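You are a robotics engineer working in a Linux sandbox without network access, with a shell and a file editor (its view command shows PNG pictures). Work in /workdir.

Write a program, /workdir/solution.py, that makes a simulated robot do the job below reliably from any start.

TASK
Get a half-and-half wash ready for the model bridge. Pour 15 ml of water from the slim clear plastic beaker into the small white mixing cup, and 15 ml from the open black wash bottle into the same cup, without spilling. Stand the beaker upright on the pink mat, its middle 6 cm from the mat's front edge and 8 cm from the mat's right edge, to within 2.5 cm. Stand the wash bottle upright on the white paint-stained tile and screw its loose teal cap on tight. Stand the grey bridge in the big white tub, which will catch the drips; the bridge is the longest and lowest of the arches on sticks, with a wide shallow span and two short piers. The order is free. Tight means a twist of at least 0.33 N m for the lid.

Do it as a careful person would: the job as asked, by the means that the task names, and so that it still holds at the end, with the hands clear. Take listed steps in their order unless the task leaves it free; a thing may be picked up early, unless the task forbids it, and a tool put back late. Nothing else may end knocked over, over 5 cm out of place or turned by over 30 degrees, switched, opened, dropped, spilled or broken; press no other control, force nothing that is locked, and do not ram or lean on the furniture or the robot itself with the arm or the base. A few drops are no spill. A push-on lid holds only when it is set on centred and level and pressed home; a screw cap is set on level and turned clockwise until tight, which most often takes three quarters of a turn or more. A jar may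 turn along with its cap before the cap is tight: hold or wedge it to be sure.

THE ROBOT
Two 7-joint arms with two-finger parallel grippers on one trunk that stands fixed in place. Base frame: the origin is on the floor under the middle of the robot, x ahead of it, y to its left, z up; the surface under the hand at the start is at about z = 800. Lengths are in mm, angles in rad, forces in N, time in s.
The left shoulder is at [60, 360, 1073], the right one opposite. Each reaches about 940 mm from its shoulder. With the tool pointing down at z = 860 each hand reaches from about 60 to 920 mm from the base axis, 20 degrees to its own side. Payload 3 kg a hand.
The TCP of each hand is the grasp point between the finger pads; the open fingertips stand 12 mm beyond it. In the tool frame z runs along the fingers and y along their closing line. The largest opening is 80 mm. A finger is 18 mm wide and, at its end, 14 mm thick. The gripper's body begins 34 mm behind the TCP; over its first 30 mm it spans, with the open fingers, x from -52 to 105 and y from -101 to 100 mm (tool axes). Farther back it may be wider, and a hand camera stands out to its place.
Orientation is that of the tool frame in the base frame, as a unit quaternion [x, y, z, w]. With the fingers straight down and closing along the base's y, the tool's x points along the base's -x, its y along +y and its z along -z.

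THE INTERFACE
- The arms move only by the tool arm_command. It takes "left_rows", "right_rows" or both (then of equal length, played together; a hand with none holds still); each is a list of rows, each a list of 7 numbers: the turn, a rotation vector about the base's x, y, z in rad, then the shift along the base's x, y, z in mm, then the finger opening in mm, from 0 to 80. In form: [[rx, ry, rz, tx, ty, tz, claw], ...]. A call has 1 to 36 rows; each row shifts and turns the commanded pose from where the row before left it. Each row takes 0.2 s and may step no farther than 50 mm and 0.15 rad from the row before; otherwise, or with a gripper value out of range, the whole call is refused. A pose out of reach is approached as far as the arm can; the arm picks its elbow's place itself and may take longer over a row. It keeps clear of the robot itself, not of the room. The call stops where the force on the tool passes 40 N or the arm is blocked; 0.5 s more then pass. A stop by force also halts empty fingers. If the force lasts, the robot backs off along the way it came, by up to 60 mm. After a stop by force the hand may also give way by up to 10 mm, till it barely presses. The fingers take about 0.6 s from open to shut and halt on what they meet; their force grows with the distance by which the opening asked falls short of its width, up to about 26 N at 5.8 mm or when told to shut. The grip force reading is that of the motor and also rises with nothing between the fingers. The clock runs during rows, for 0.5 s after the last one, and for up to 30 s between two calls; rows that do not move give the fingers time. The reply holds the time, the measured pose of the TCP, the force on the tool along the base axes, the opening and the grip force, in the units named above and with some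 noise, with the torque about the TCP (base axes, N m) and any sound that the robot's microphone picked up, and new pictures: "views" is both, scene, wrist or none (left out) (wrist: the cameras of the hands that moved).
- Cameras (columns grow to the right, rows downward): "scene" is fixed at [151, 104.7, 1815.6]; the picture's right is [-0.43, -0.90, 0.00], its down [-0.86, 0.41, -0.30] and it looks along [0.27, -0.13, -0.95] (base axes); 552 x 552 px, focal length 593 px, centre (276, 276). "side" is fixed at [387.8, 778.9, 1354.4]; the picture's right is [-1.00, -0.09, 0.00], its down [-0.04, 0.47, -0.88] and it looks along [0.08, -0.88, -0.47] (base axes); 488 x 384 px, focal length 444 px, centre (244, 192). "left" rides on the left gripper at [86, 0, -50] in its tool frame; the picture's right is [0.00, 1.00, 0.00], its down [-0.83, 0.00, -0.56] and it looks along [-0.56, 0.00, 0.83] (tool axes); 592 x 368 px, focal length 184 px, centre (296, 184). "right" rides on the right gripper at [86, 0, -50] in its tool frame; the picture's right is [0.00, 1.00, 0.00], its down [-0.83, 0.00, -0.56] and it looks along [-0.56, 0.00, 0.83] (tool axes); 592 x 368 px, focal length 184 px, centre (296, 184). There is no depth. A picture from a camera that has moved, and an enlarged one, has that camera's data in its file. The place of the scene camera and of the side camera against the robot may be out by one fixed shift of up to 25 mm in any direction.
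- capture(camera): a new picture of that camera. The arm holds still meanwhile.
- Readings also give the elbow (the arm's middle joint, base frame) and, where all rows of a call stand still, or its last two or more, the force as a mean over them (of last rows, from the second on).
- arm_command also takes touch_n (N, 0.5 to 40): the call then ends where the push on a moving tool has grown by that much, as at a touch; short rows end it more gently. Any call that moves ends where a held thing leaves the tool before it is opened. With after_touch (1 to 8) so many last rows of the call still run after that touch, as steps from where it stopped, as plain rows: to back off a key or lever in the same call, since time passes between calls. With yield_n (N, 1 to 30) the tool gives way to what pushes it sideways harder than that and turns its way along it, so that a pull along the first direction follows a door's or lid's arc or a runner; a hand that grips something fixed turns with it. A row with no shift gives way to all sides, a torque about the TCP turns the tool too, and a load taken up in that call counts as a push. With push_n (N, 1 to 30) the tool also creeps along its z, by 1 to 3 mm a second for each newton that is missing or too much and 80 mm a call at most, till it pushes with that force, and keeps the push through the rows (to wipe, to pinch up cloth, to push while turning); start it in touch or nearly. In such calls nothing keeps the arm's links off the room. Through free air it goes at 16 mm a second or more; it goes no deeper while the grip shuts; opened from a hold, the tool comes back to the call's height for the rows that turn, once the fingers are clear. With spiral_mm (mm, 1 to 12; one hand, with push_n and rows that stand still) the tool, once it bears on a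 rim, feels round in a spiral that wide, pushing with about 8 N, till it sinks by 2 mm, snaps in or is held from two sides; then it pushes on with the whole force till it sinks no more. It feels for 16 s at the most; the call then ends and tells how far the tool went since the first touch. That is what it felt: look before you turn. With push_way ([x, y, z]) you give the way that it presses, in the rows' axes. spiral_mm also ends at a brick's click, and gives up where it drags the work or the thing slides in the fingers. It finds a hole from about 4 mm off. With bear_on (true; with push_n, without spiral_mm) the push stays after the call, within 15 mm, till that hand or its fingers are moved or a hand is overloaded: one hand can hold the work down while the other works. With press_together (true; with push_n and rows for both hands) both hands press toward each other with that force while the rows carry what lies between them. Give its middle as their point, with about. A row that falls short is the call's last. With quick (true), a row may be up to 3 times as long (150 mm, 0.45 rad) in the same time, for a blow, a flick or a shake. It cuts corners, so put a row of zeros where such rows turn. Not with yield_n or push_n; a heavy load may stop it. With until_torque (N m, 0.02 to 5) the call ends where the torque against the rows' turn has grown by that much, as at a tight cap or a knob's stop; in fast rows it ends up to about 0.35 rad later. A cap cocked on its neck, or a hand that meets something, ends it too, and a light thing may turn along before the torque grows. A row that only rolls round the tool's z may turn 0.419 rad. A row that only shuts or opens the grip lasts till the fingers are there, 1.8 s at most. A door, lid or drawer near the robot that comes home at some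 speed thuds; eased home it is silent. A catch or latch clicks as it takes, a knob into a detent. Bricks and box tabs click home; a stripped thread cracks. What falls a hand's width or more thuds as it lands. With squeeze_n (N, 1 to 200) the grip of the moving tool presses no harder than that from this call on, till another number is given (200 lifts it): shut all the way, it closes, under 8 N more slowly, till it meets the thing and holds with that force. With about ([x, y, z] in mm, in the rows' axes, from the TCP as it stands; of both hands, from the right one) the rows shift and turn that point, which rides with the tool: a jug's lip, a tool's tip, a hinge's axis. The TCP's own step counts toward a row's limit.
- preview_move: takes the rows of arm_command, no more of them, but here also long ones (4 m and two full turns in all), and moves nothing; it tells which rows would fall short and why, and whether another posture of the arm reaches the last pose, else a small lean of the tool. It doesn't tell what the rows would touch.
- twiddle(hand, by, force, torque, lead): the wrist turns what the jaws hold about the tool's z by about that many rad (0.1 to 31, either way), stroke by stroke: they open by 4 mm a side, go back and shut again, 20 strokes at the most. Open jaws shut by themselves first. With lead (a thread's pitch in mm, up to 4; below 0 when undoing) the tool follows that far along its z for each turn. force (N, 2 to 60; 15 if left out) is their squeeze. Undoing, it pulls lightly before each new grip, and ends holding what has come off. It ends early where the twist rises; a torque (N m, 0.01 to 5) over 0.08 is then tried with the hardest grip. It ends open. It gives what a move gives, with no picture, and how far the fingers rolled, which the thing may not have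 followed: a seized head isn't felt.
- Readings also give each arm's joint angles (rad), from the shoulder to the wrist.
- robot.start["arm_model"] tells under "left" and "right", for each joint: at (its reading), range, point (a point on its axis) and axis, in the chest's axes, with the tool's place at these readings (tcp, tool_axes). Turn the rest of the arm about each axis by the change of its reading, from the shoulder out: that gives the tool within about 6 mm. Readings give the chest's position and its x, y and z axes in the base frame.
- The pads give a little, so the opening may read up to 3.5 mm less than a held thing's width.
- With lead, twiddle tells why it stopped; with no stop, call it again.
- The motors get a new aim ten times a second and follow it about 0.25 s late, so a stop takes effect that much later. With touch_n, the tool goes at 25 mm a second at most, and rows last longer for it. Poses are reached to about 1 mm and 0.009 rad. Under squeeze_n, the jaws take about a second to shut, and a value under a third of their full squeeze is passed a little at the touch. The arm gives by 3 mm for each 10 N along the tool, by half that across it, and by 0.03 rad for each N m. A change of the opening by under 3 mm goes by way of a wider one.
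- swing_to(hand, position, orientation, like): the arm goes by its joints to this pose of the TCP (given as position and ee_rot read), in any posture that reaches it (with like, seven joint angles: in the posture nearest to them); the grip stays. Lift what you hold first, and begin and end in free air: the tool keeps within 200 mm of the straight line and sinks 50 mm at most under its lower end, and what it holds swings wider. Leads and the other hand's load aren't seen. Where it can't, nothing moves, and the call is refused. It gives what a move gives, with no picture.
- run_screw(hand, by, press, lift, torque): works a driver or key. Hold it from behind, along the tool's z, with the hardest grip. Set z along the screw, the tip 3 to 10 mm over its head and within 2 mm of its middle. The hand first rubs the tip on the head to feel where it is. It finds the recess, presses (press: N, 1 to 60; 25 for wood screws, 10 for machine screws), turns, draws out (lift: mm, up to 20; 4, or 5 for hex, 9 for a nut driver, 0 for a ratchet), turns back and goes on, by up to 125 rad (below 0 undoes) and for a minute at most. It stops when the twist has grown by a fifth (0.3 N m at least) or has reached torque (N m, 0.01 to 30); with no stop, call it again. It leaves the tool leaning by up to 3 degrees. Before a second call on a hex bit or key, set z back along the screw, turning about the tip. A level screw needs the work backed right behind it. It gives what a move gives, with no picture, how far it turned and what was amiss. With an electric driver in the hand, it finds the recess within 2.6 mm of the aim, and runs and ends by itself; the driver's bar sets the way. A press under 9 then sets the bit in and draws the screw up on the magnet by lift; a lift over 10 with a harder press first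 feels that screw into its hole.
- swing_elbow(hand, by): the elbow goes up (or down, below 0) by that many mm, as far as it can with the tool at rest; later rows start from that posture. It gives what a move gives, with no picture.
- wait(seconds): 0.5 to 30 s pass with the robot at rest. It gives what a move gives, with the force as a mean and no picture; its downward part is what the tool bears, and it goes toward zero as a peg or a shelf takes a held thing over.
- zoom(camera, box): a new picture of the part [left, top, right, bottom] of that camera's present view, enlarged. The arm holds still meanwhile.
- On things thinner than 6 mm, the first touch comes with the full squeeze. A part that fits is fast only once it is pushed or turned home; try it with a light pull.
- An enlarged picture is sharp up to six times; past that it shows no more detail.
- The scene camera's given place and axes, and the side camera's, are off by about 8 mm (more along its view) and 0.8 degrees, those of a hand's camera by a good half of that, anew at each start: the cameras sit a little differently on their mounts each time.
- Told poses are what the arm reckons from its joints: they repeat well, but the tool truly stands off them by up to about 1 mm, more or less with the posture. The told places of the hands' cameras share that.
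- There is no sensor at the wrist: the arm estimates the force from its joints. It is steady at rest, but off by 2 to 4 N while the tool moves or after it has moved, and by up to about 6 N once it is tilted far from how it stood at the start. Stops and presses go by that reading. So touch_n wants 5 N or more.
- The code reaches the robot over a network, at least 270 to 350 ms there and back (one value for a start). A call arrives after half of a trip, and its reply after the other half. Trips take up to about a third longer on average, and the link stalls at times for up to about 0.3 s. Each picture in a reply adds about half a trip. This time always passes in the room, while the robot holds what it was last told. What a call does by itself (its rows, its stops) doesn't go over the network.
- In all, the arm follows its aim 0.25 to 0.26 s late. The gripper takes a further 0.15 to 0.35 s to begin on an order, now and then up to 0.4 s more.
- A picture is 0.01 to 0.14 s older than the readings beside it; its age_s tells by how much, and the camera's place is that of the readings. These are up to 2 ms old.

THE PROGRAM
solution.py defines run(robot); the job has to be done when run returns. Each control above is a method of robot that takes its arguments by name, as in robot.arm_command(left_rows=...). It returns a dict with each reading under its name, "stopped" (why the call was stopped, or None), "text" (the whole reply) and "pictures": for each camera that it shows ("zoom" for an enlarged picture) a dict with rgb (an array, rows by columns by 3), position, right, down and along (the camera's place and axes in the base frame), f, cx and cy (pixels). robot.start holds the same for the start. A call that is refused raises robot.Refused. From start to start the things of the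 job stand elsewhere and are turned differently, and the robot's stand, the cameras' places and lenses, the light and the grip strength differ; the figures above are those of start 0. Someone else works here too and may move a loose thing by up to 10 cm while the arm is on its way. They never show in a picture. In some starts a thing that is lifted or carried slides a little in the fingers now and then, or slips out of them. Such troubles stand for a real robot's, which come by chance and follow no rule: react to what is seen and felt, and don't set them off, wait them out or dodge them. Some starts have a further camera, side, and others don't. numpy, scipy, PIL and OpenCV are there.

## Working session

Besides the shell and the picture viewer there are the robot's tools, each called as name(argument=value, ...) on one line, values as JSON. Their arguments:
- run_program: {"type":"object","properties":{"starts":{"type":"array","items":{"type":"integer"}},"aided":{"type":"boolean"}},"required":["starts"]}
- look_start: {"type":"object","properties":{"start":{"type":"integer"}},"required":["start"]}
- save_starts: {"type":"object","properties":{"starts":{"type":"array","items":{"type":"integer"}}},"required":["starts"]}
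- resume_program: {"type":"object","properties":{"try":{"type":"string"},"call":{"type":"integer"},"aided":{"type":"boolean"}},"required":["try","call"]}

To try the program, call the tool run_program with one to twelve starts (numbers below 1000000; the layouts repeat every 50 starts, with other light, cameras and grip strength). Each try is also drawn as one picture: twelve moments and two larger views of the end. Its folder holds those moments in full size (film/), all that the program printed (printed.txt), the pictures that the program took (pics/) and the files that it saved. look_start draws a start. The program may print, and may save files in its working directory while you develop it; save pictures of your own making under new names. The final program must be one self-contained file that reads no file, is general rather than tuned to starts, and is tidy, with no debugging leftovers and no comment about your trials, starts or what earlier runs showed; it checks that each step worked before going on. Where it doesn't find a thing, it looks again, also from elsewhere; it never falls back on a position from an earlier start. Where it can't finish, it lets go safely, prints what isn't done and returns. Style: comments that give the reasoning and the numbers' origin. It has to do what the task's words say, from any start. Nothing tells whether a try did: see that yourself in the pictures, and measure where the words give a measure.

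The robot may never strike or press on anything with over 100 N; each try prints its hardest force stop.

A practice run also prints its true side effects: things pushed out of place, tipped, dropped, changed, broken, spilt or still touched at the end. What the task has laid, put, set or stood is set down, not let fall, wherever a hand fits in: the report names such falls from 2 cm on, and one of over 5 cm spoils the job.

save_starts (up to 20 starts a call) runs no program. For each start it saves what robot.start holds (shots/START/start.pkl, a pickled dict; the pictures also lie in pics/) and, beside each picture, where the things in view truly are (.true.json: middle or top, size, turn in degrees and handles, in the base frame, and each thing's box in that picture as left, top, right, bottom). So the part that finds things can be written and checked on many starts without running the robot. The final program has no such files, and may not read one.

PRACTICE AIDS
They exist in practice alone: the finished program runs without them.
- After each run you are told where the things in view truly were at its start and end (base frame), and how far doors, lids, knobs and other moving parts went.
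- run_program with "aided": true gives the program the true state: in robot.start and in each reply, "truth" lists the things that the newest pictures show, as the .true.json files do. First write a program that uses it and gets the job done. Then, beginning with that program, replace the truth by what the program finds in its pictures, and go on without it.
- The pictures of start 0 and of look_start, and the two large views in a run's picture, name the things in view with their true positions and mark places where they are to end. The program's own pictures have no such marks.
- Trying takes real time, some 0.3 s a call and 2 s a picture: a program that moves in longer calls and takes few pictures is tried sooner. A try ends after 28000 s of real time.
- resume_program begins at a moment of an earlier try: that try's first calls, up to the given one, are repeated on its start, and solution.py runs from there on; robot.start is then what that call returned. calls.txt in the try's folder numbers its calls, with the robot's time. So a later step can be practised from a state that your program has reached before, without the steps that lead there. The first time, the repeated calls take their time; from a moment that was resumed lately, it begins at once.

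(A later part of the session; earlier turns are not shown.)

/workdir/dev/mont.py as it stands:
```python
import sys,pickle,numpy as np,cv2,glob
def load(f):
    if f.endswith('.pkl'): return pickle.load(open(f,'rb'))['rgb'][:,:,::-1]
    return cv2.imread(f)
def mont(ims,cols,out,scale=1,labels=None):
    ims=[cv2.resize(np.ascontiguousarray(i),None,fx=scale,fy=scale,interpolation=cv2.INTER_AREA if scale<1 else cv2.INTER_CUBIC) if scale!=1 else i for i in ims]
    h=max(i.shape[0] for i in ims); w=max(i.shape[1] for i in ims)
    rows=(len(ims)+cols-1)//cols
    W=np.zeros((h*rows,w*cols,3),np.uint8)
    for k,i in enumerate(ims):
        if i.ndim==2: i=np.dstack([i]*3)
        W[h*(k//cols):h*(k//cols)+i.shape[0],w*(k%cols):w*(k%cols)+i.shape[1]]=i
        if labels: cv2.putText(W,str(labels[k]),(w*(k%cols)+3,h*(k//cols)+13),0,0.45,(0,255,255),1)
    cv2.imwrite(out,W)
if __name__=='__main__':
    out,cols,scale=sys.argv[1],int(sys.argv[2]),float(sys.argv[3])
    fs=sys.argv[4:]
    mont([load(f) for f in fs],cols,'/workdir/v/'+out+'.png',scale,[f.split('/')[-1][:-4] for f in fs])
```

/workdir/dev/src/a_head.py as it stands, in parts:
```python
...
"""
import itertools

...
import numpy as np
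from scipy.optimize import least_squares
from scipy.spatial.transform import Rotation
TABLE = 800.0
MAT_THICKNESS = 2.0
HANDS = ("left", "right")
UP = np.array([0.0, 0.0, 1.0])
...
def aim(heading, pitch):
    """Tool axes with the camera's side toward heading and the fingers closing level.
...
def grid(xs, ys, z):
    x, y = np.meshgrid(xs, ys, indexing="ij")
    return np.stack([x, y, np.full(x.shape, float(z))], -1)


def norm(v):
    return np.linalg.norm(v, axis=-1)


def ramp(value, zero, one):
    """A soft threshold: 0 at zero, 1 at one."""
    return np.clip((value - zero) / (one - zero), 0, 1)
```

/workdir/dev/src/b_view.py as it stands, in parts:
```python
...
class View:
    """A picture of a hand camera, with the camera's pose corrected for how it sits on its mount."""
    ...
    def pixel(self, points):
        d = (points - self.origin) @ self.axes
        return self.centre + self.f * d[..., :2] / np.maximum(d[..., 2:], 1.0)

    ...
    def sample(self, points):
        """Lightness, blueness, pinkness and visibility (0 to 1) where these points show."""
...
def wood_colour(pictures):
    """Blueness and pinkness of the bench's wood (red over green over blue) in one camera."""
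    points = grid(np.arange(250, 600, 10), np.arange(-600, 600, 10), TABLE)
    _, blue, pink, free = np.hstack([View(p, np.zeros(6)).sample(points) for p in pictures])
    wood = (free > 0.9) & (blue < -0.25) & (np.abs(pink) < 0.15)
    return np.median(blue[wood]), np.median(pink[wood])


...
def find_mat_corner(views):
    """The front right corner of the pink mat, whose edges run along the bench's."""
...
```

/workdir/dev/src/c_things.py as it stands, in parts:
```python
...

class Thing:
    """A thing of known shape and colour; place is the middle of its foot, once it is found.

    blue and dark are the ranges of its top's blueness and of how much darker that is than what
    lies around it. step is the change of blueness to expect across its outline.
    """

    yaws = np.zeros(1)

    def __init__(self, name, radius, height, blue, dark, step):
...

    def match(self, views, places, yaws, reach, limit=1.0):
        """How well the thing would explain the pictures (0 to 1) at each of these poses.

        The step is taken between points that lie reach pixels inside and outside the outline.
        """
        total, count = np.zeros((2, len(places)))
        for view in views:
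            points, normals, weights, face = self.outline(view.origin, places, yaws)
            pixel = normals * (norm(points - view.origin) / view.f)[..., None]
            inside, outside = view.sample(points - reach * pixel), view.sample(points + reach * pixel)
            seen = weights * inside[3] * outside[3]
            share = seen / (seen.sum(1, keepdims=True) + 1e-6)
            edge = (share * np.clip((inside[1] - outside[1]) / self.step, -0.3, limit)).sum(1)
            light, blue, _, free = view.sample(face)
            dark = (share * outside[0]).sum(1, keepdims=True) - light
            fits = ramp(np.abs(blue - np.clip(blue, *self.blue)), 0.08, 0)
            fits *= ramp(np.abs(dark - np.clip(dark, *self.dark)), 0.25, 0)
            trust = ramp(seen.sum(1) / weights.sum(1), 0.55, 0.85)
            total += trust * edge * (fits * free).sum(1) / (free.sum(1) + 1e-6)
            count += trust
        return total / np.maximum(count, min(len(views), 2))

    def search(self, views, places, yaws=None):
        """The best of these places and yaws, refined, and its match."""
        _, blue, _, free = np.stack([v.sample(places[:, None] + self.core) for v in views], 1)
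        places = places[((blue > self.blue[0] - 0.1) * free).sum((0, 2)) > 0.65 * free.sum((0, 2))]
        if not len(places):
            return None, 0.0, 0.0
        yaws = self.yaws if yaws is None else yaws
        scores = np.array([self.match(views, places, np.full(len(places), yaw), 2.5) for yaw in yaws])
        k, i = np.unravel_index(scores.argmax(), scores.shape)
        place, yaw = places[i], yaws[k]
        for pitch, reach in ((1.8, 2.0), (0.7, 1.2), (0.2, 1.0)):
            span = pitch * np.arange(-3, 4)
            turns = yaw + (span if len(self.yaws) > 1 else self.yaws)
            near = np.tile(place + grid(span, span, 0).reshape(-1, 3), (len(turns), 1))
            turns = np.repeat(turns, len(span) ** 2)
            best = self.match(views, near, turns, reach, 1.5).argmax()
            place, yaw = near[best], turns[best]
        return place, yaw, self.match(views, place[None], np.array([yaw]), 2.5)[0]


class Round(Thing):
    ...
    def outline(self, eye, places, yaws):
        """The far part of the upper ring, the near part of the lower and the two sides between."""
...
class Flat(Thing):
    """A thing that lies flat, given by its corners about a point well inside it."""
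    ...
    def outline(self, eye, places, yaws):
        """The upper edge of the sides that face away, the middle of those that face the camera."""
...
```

```bash
cd /workdir/dev/src && cat > d_plan.py <<'EOF'

# ---------------------------------------------------------------------------------- planning

# What always stands at the same place beside the mat, as boxes (x from, to, y from, to, z from,
# to) measured from the mat's front right corner on the table.
FURNISHINGS = [
    *[(35 + 17 * k, 520, y, y + 6, 0, 152 + 27 * k) for k in range(9) for y in (492, 907)],  # booth sides
    (170, 520, 485, 920, 338, 400), (385, 520, 485, 920, 0, 400),       # booth roof and filter
    (342, 520, 485, 920, 0, 35), (280, 400, 730, 905, 0, 50),           # its ledge, the tunnel portals
    (130, 250, 805, 867, 0, 17), (178, 275, 717, 797, 0, 17),           # wing walls in the booth
    (25, 320, 245, 450, 0, 12), (140, 170, 15, 205, 0, 14),             # castings and brush on the mat
    (186, 234, 36, 84, 0, 45), (225, 295, -105, -35, 0, 85),            # blue cup, rinse jar
    (225, 275, -330, -160, 0, 30), (60, 150, -555, -470, 0, 220),       # brush rest, yellow bottle
    (45, 200, 975, 1025, 0, 105), (10, 80, 1050, 1150, 0, 35),          # airbrush, sponge
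    (30, 140, 1270, 1370, 0, 300), (370, 700, -620, 485, 0, 250),       # spray bottle, paints at the back
]
# The robot's camera mast and the feet of its arms, in the base frame.
STAND = [(-215, -145, -30, 40, 0, 2000), (-15, 135, 285, 435, 0, 1130), (-15, 135, -435, -285, 0, 1130)]

# Spheres (x, y, z, radius) that cover the gripper's body, its camera and the wrist, in the tool frame.
GRIPPER = np.array([(0, y, z, 24) for y in np.linspace(-81, 81, 7) for z in (-55, -90)] + [
    (-35, 0, -63, 24), (93, 0, -66, 20), (60, 0, -82, 18), (0, 60, -125, 30), (0, -60, -125, 30),
    (0, 0, -150, 46), (0, 0, -195, 50), (0, 0, -240, 48)])
NOTHING = np.zeros((0, 4))

# One stop on a route. poses has a row (x, y, z, heading, pitch) for each way of making it. On the
# way there the fingers are gap apart, carry the spheres in load and may come close to what is in near.
Stop = collections.namedtuple("Stop", "name poses gap load near", defaults=(80, NOTHING, ()))


def poses(point, headings, pitch, held=(0, 0, 0)):
    """The poses that bring the point held (tool frame) to point, one for each heading."""
    places = point - aim(headings, pitch) @ np.array(held, float)
    return np.stack(np.broadcast_arrays(*np.moveaxis(places, -1, 0), headings, pitch), -1).astype(float)


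class Chain:
    """An arm's kinematics and bulk, for many postures at once."""

    def __init__(self, model, chest, sign):
        self.zero, self.sign = np.array(model["at"]), sign
        self.low, self.high = np.array(model["range"]).T
        self.point, self.tcp = np.array(model["point"]) + chest, np.array(model["tcp"]) + chest
        self.axis = np.array(model["axis"]) / norm(np.array(model["axis"]))[:, None]
        self.skew = np.array([np.cross(np.eye(3), a) for a in self.axis])
        self.tool = Rotation.from_matrix(np.array(model["tool_axes"]).T).as_matrix()

    def forward(self, q):
        """The tool's place and axes, and a point and the direction of each joint's axis."""
        d = (q - self.zero)[..., None, None]
        turns = np.eye(3) + np.sin(d) * self.skew + (1 - np.cos(d)) * (self.skew @ self.skew)
        turn, shift = np.eye(3), np.zeros(3)
        points, axes = np.zeros((2, len(q), 7, 3))
        for i in range(7):
            points[:, i], axes[:, i] = turn @ self.point[i] + shift, turn @ self.axis[i]
            turn = turn @ turns[:, i]
            shift = points[:, i] - turn @ self.point[i]
        return turn @ self.tcp + shift, turn @ self.tool, points, axes

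    def follow(self, q, goal, rounds):
        """Steps of least joint motion toward the poses, as the robot takes them, and the miss in mm."""
        wanted = aim(goal[:, 3], goal[:, 4])
        for _ in range(rounds):
            place, tool, points, axes = self.forward(q)
            turn = np.cross(tool, wanted, axis=1).sum(2) / 2
            turn /= np.sqrt(np.maximum(1 + (tool * wanted).sum((1, 2)), 1e-6))[:, None] / 2
            miss = np.hstack([(goal[:, :3] - place) / 1000, 0.3 * turn])
            rates = np.concatenate([np.cross(axes, place[:, None] - points) / 1000, 0.3 * axes], 2)
            step = rates @ np.linalg.solve(rates.transpose(0, 2, 1) @ rates + 1e-5 * np.eye(6), miss[..., None])
            step = step[..., 0] / np.maximum(1, np.abs(step).max(1) / 0.5)
            q = np.clip(q + step, self.low, self.high)
        return q, 1000 * norm(miss)

    def margin(self, q):
        """How far the nearest joint is from its stop. Past 2.6 the wrist folds onto the forearm."""
        return np.minimum(np.minimum(q - self.low, self.high - q).min(1), 2.6 - q[:, 5])

    def spheres(self, q, gap, load):
        """Centres and radii of spheres that cover the load, the fingers, the gripper and the arm."""
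        place, tool, points, axes = self.forward(q)
        fingers = [(0, s * (gap / 2 + y), z, r) for s in (-1, 1)
                   for y, z, r in ((7.5, 3, 9.5), (11, -12, 12), (14, -27, 14))]
        hand = np.vstack([load, fingers, GRIPPER])
        # The forearm bulges to one side of the wrist: (back along it, sideways, radius).
        back, side, radii = np.array([(0, -5, 52), (0, 40, 52), (0, 80, 52), (60, 85, 42), (130, 80, 38),
                                      (200, 55, 46), (240, 0, 62), (310, 0, 62), (380, 0, 62)]).T
        forearm = points[:, 4:5] + self.sign * (axes[:, 4:5] * back[:, None] - axes[:, 5:6] * side[:, None])
        elbow = points[:, 3:4] + axes[:, 3:4] * np.array([[-50], [50]])
        centres = np.hstack([place[:, None] + hand[:, :3] @ tool.transpose(0, 2, 1), forearm, elbow])
        return centres, np.r_[hand[:, 3], radii, 65, 65]


class Room:
    """Distances to everything that a hand must keep clear of."""

    CELL, LOW, HIGH = 8.0, np.array([-350, -1100, TABLE - 8]), np.array([1100, 1150, 1450])

    def __init__(self, corner, things):
        self.corner, self.things = corner, things
        ticks = [np.arange(a, b, self.CELL, dtype=np.float32) for a, b in zip(self.LOW, self.HIGH)]
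        squares = np.float32(np.inf)
        for box in np.vstack([FURNISHINGS + np.repeat(corner, 2), STAND]).astype(np.float32):
            x, y, z = [(t - np.clip(t, *span)) ** 2 for t, span in zip(ticks, box.reshape(3, 2))]
            squares = np.minimum(squares, x[:, None, None] + y[:, None] + z)
        self.field = np.sqrt(squares)

    def distance(self, points, skip=()):
        cells = np.moveaxis((points - self.LOW) / self.CELL, -1, 0)
        distance = map_coordinates(self.field, cells, order=1, mode="nearest")
        for thing in self.things:
            if thing.place is not None and thing not in skip:
                for (x, y, top), radius in thing.columns():
                    beside = np.maximum(np.hypot(points[..., 0] - x, points[..., 1] - y) - radius, 0)
                    distance = np.minimum(distance, np.hypot(beside, np.maximum(points[..., 2] - top, 0)))
        return distance


class Planner:
    """Chooses one way for each group of stops, so that one arm can make them all in a row.

    Costs are in seconds of motion; coming near an obstacle or a joint's stop costs extra.
    """

    BEAM = 48

    def __init__(self, room, hand, other):
        self.room, self.hand, self.chain = room, hand, hand.chain
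        centres, self.other_radii = other.chain.spheres(other.joints()[None], 80, NOTHING)
        self.other = centres[0]

    def clearance(self, q, gap, load, near):
        centres, radii = self.chain.spheres(q, gap, load)
        distance = self.room.distance(centres, near)
        body = slice(len(load) + 6, None)            # only the load and the fingers may reach the table
        distance[:, body] = np.minimum(distance[:, body], centres[:, body, 2] - TABLE - BOOTH_FLOOR)
        close = norm(centres - self.other.mean(0)) < 550
        distance[close] = np.minimum(distance[close], (cdist(centres[close], self.other) - self.other_radii).min(1))
        return (distance - radii).min(1)

    @staticmethod
    def price(clear, margin):
        cost = 15 * ramp(clear, 30, 0) ** 2 + 100 * ramp(clear, 7, -1)
        cost += 15 * ramp(margin, 0.35, 0) ** 2 + 100 * ramp(margin, 0.1, 0.02)
        return np.where((clear > -1) & (margin > 0.02), cost, np.inf)

    def travel(self, q, start, end, stop):
        """The postures after straight moves from start to end, and the moves' costs."""
        q, way = q.copy(), end - start
        steps = np.ceil(np.maximum(norm(way[:, :3]) / 25, norm(way[:, 3:]) / 10) + 1e-6)
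        clear, margin = np.full((2, len(q)), 1000.0)
        for k in range(1, int(steps.max()) + 1):
            on = np.flatnonzero((k <= steps) & np.isfinite(self.price(clear, margin)))
            if not len(on):
                break
            new, miss = self.chain.follow(q[on], start[on] + way[on] * (k / steps[on])[:, None], 2)
            smooth = (miss < 15) & (np.abs(new - q[on]).max(1) < 0.45)      # else near a singularity
            margin[on] = np.minimum(margin[on], self.chain.margin(new) * smooth)
            clear[on] = np.minimum(clear[on], self.clearance(new, *stop[2:]))
            q[on] = new
        return q, 0.25 * steps + self.price(clear, margin)

    def swings(self, stop):
        """The postures at a stop that the arm can swing to: which pose each is for, it, and its cost."""
        now, tries = self.hand.joints(), max(30, 300 // len(stop.poses))
        option = np.repeat(np.arange(len(stop.poses)), tries)
        spread = np.random.default_rng(0).uniform(-1, 1, (len(option), 7))
        q = np.array([0, 0, 0, 2.2, 0, 1.2, -0.8]) + spread * [1.4, 1.0, 1.8, 0.5, 1.3, 0.7, 2.7]
        q[::tries] = now
        q, miss = self.chain.follow(q, stop.poses[option], 18)
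        good = np.flatnonzero((miss < 1) & (self.chain.margin(q) > 0.1))
        good = good[np.unique(np.c_[option, np.round(q / 0.45)][good], axis=0, return_index=True)[1]]
        option, q = option[good], q[good]
        # A swing moves the joints evenly, and is refused if the tool strays or sinks too far.
        start, end = self.hand.pose()[:3], stop.poses[option, :3]
        line, clear = end - start, np.full(len(q), 1000.0)
        for part in np.linspace(0.08, 1, 13):
            between = now + part * (q - now)
            place = self.chain.forward(between)[0]
            along = np.clip(((place - start) * line).sum(1) / (norm(line) ** 2 + 1), 0, 1)
            kept = norm(place - start - along[:, None] * line) < 170
            kept &= place[:, 2] > np.minimum(start[2], end[:, 2]) - 40
            clear = np.minimum(clear, np.where(kept, self.clearance(between, 80, NOTHING, ()) - 8, -1))
        return option, q, 1.4 * np.abs(q - now).max(1, initial=0) + self.price(clear, self.chain.margin(q))

    def best(self, cost, option):
        """The cheapest candidates, spread over the ways rather than all from one."""
        order = np.argsort(cost)[:np.isfinite(cost).sum()]
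        rank = np.zeros(len(order))
        for way in np.unique(option):
            rank[option[order] == way] = np.arange((option[order] == way).sum())
        return order[np.argsort(cost[order] + 1.5 * rank)[:self.BEAM]]

    def plan(self, groups, swing=False):
        """The cost and the route: each stop's pose by its name, and under "posture" the first posture."""
        q, pose, cost, trail = self.hand.joints()[None], self.hand.pose()[None], np.zeros(1), {}
        for group in groups:
            first = group[0].poses
            if swing and not trail:
                option, q, cost = self.swings(group[0])
                pose, wrap, trail = first[option], np.zeros(len(q)), {"posture": q}
            else:
                # Every way from every candidate, turning either way round as far as the wrist might.
                source, option, other_way = np.indices((len(q), len(first), 2)).reshape(3, -1)
                turn = (first[option, 3] - pose[source, 3]) % 360 - 360 * other_way
                wrap = pose[source, 3] + turn - first[option, 3]
                roll = q[source, 6] + self.chain.sign * np.radians(turn)
                q, pose, trail = q[source], pose[source], {k: v[source] for k, v in trail.items()}
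                beyond = np.abs(roll - np.clip(roll, self.chain.low[6], self.chain.high[6]))
                cost = np.where(beyond < 1, cost[source], np.inf)
            for stop in group:
                on = np.flatnonzero(np.isfinite(cost))
                if not len(on):
                    return np.inf, None
                end = trail[stop.name] = stop.poses[option] + np.outer(wrap, [0, 0, 0, 1, 0])
                q = q.copy()
                q[on], price = self.travel(q[on], pose[on], end[on], stop)
                cost[on] += price
                pose = end
            keep = self.best(cost, option)
            q, pose, cost, trail = q[keep], pose[keep], cost[keep], {k: v[keep] for k, v in trail.items()}
        return (cost[0], {k: v[0] for k, v in trail.items()}) if len(cost) else (np.inf, None)

EOF
sed -i 's/^import itertools/import collections\nimport itertools/; s/^from scipy.optimize import least_squares/from scipy.ndimage import map_coordinates\nfrom scipy.optimize import least_squares\nfrom scipy.spatial.distance import cdist/; s/^MAT_THICKNESS = 2.0/MAT_THICKNESS = 2.0\nBOOTH_FLOOR = 7.0/' a_head.py; head -24 a_head.py
```

```text
"""Mix a half-and-half wash, put its vessels away and stand the model bridge in the tub.

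The hand cameras first survey the bench and calibrate themselves on its grain. Each step then
plans the hand, its headings and the arm's posture against a model of the bench, looks again from
close by before it grips, pours or sets down, and checks what came of it.

Lengths are in mm, in the base frame. Headings, pitches and tilts are in degrees, joints in rad.
"""
import collections
import itertools

import cv2
import numpy as np
from scipy.ndimage import map_coordinates
from scipy.optimize import least_squares
from scipy.spatial.distance import cdist
from scipy.spatial.transform import Rotation

TABLE = 800.0
MAT_THICKNESS = 2.0
BOOTH_FLOOR = 7.0
HANDS = ("left", "right")
UP = np.array([0.0, 0.0, 1.0])
```

```bash
cd /workdir/dev && python3 - <<'EOF'
import re
s=open('src/c_things.py').read()
s=s.replace('''        The step is taken between points that lie reach pixels inside and outside the outline.
''','''        The step is taken between points that lie reach (pixels, mm at least) to either side of the outline.
''')
s=s.replace('''            pixel = normals * (norm(points - view.origin) / view.f)[..., None]
            inside, outside = view.sample(points - reach * pixel), view.sample(points + reach * pixel)
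''','''            across = normals * np.maximum(reach[0] * norm(points - view.origin) / view.f, reach[1])[..., None]
            inside, outside = view.sample(points - across), view.sample(points + across)
''')
s=s.replace("np.full(len(places), yaw), 2.5) for","np.full(len(places), yaw), COARSE) for")
s=s.replace("((1.8, 2.0), (0.7, 1.2), (0.2, 1.0))","((1.8, (2.0, 2.0)), (0.7, (1.2, 0.8)), (0.2, (1.0, 0.4)))")
s=s.replace("np.array([yaw]), 2.5)[0]","np.array([yaw]), COARSE)[0]")
s=s.replace('''class Thing:
''','''COARSE = (2.5, 3.5)         # reaches across the error of a place from a 4 mm grid


class Thing:
''')
s=s.replace('''    def match(self, views''','''    def columns(self):
        """Upright cylinders (middle of the top, radius) that cover the thing."""
        return [(self.place + self.height * UP, self.radius)]

    def match(self, views''')
open('src/c_things.py','w').write(s)
EOF
cat > s12.py <<'EOF'
import pickle,time,sys
exec(''.join(open('src/'+f).read() for f in('a_head.py','b_view.py','c_things.py')))
from mont import mont
L=lambda f:pickle.load(open(f,'rb'))
np.set_printoptions(precision=1,suppress=True,linewidth=170)
F=L('fix0.pkl'); F8=L('fix8b.pkl')
w=wood_colour([L(f'../runs/005_start0/x_cal_left{i}.pkl') for i in range(5)])
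br=Flat('bridge',[(-13,27),(112,27),(113,-28),(87,-28),(85,2),(49,10),(13.5,3),(13,-27),(-13,-27)],9,np.arange(0,360,4.),blue=(.36,.7),dark=(-.2,1),step=.2)
g=lambda a:np.clip(a,0,255).astype(np.uint8); ims=[]
c=np.array([500,-400,800.])
for n in ('b0','b1','b2'):
    v=View(L(f'../runs/011_start0/x_{n}.pkl'),F['left'],w,42)
    for z in (7,14):
        G=(c+grid(np.arange(40,380,4),np.arange(500,900,4),z)).reshape(-1,3)
        t=time.time(); p,yaw,sc=br.search([v],G); print(n,p-c,yaw,sc,time.time()-t, br.search([v],G[norm(G-p)>30]))
    im=g(v.rgb[:,:,::-1]*1.5).copy(); im=cv2.resize(im,None,fx=2,fy=2)
    for u in v.pixel(br.outline(v.origin,p[None],np.array([yaw]))[0][0]): cv2.circle(im,tuple(np.int32(u*2+1)),1,(0,255,0),-1)
    ims+=[im[:400,300:1000],cv2.resize(g(v._maps[...,1]*300),None,fx=2,fy=2)[:400,300:1000]]
mont(ims[:4],2,'../v/a.png')
for s in (1,3,7,10,13,17,18,36,41,47):
    S=L(f'../runs/008_start{s}/survey.pkl'); V=[View(p,*F8[s,h]) for h in HANDS for p in S[h]]
    c=find_mat_corner(V); print(s,[round(br.match([v],(c+[308.5,637.8,12])[None],np.array([-104.]),COARSE)[0],2) for v in V])
EOF
python3 s12.py | sed 's/np.float64//g'
```

```text
b0 [309.1 637.6   7. ] 255.8 0.939574391670778 1.1471691131591797 (array([784.4, 141.6, 807. ]), (76.0), (0.33869876723136816))
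b0 [304.3 638.7  14. ] 255.10000000000002 0.8494299993250667 1.2216672897338867 (array([781.1, 146.1, 814. ]), (76.2), (0.26601364868376143))
b1 [309.5 637.8   7. ] 256.0 0.9457867029549524 0.9762670993804932 (array([784.7, 141.6, 807. ]), (76.2), (0.34680425259435077))
b1 [306. 642.  14.] 255.5 0.8029523471464877 0.9791786670684814 (array([782.5, 146.1, 814. ]), (76.2), (0.26617848707717257))
b2 [309.3 637.6   7. ] 255.8 0.9334614142971209 1.1033594608306885 (array([784.3, 141.6, 807. ]), (76.0), (0.34686628484557114))
b2 [306.  642.5  14. ] 255.5 0.7542519331612592 1.080733299255371 (array([782.3, 146.1, 814. ]), (76.6), (0.26964050234665354))
1 [(0.95), (0.51), (0.0), (0.0), (0.57), (-0.0), (0.0), (0.0), (0.0), (0.0)]
3 [(0.95), (0.12), (0.0), (0.0), (0.87), (-0.01), (0.0), (0.0), (0.0), (0.0)]
7 [(0.98), (0.56), (0.0), (0.0), (0.52), (0.02), (0.0), (0.0), (0.0), (0.0)]
10 [(0.62), (0.0), (0.0), (0.0), (0.0), (0.0), (0.0), (0.0), (0.0), (0.0)]
13 [(0.85), (0.57), (0.0), (0.0), (0.79), (-0.0), (0.0), (0.0), (0.0), (0.0)]
17 [(0.96), (0.72), (0.42), (0.0), (0.9), (0.0), (0.0), (0.0), (0.0), (0.0)]
18 [(0.64), (0.29), (0.0), (0.0), (0.43), (0.0), (0.0), (0.0), (0.0), (0.0)]
36 [(0.97), (0.55), (0.0), (0.0), (0.89), (0.01), (0.0), (0.0), (0.0), (0.0)]
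41 [(0.94), (0.0), (0.0), (0.0), (0.43), (0.02), (0.0), (0.0), (0.0), (0.0)]
47 [(0.64), (0.0), (0.0), (0.0), (0.21), (0.0), (0.0), (0.0), (0.0), (0.0)]
```

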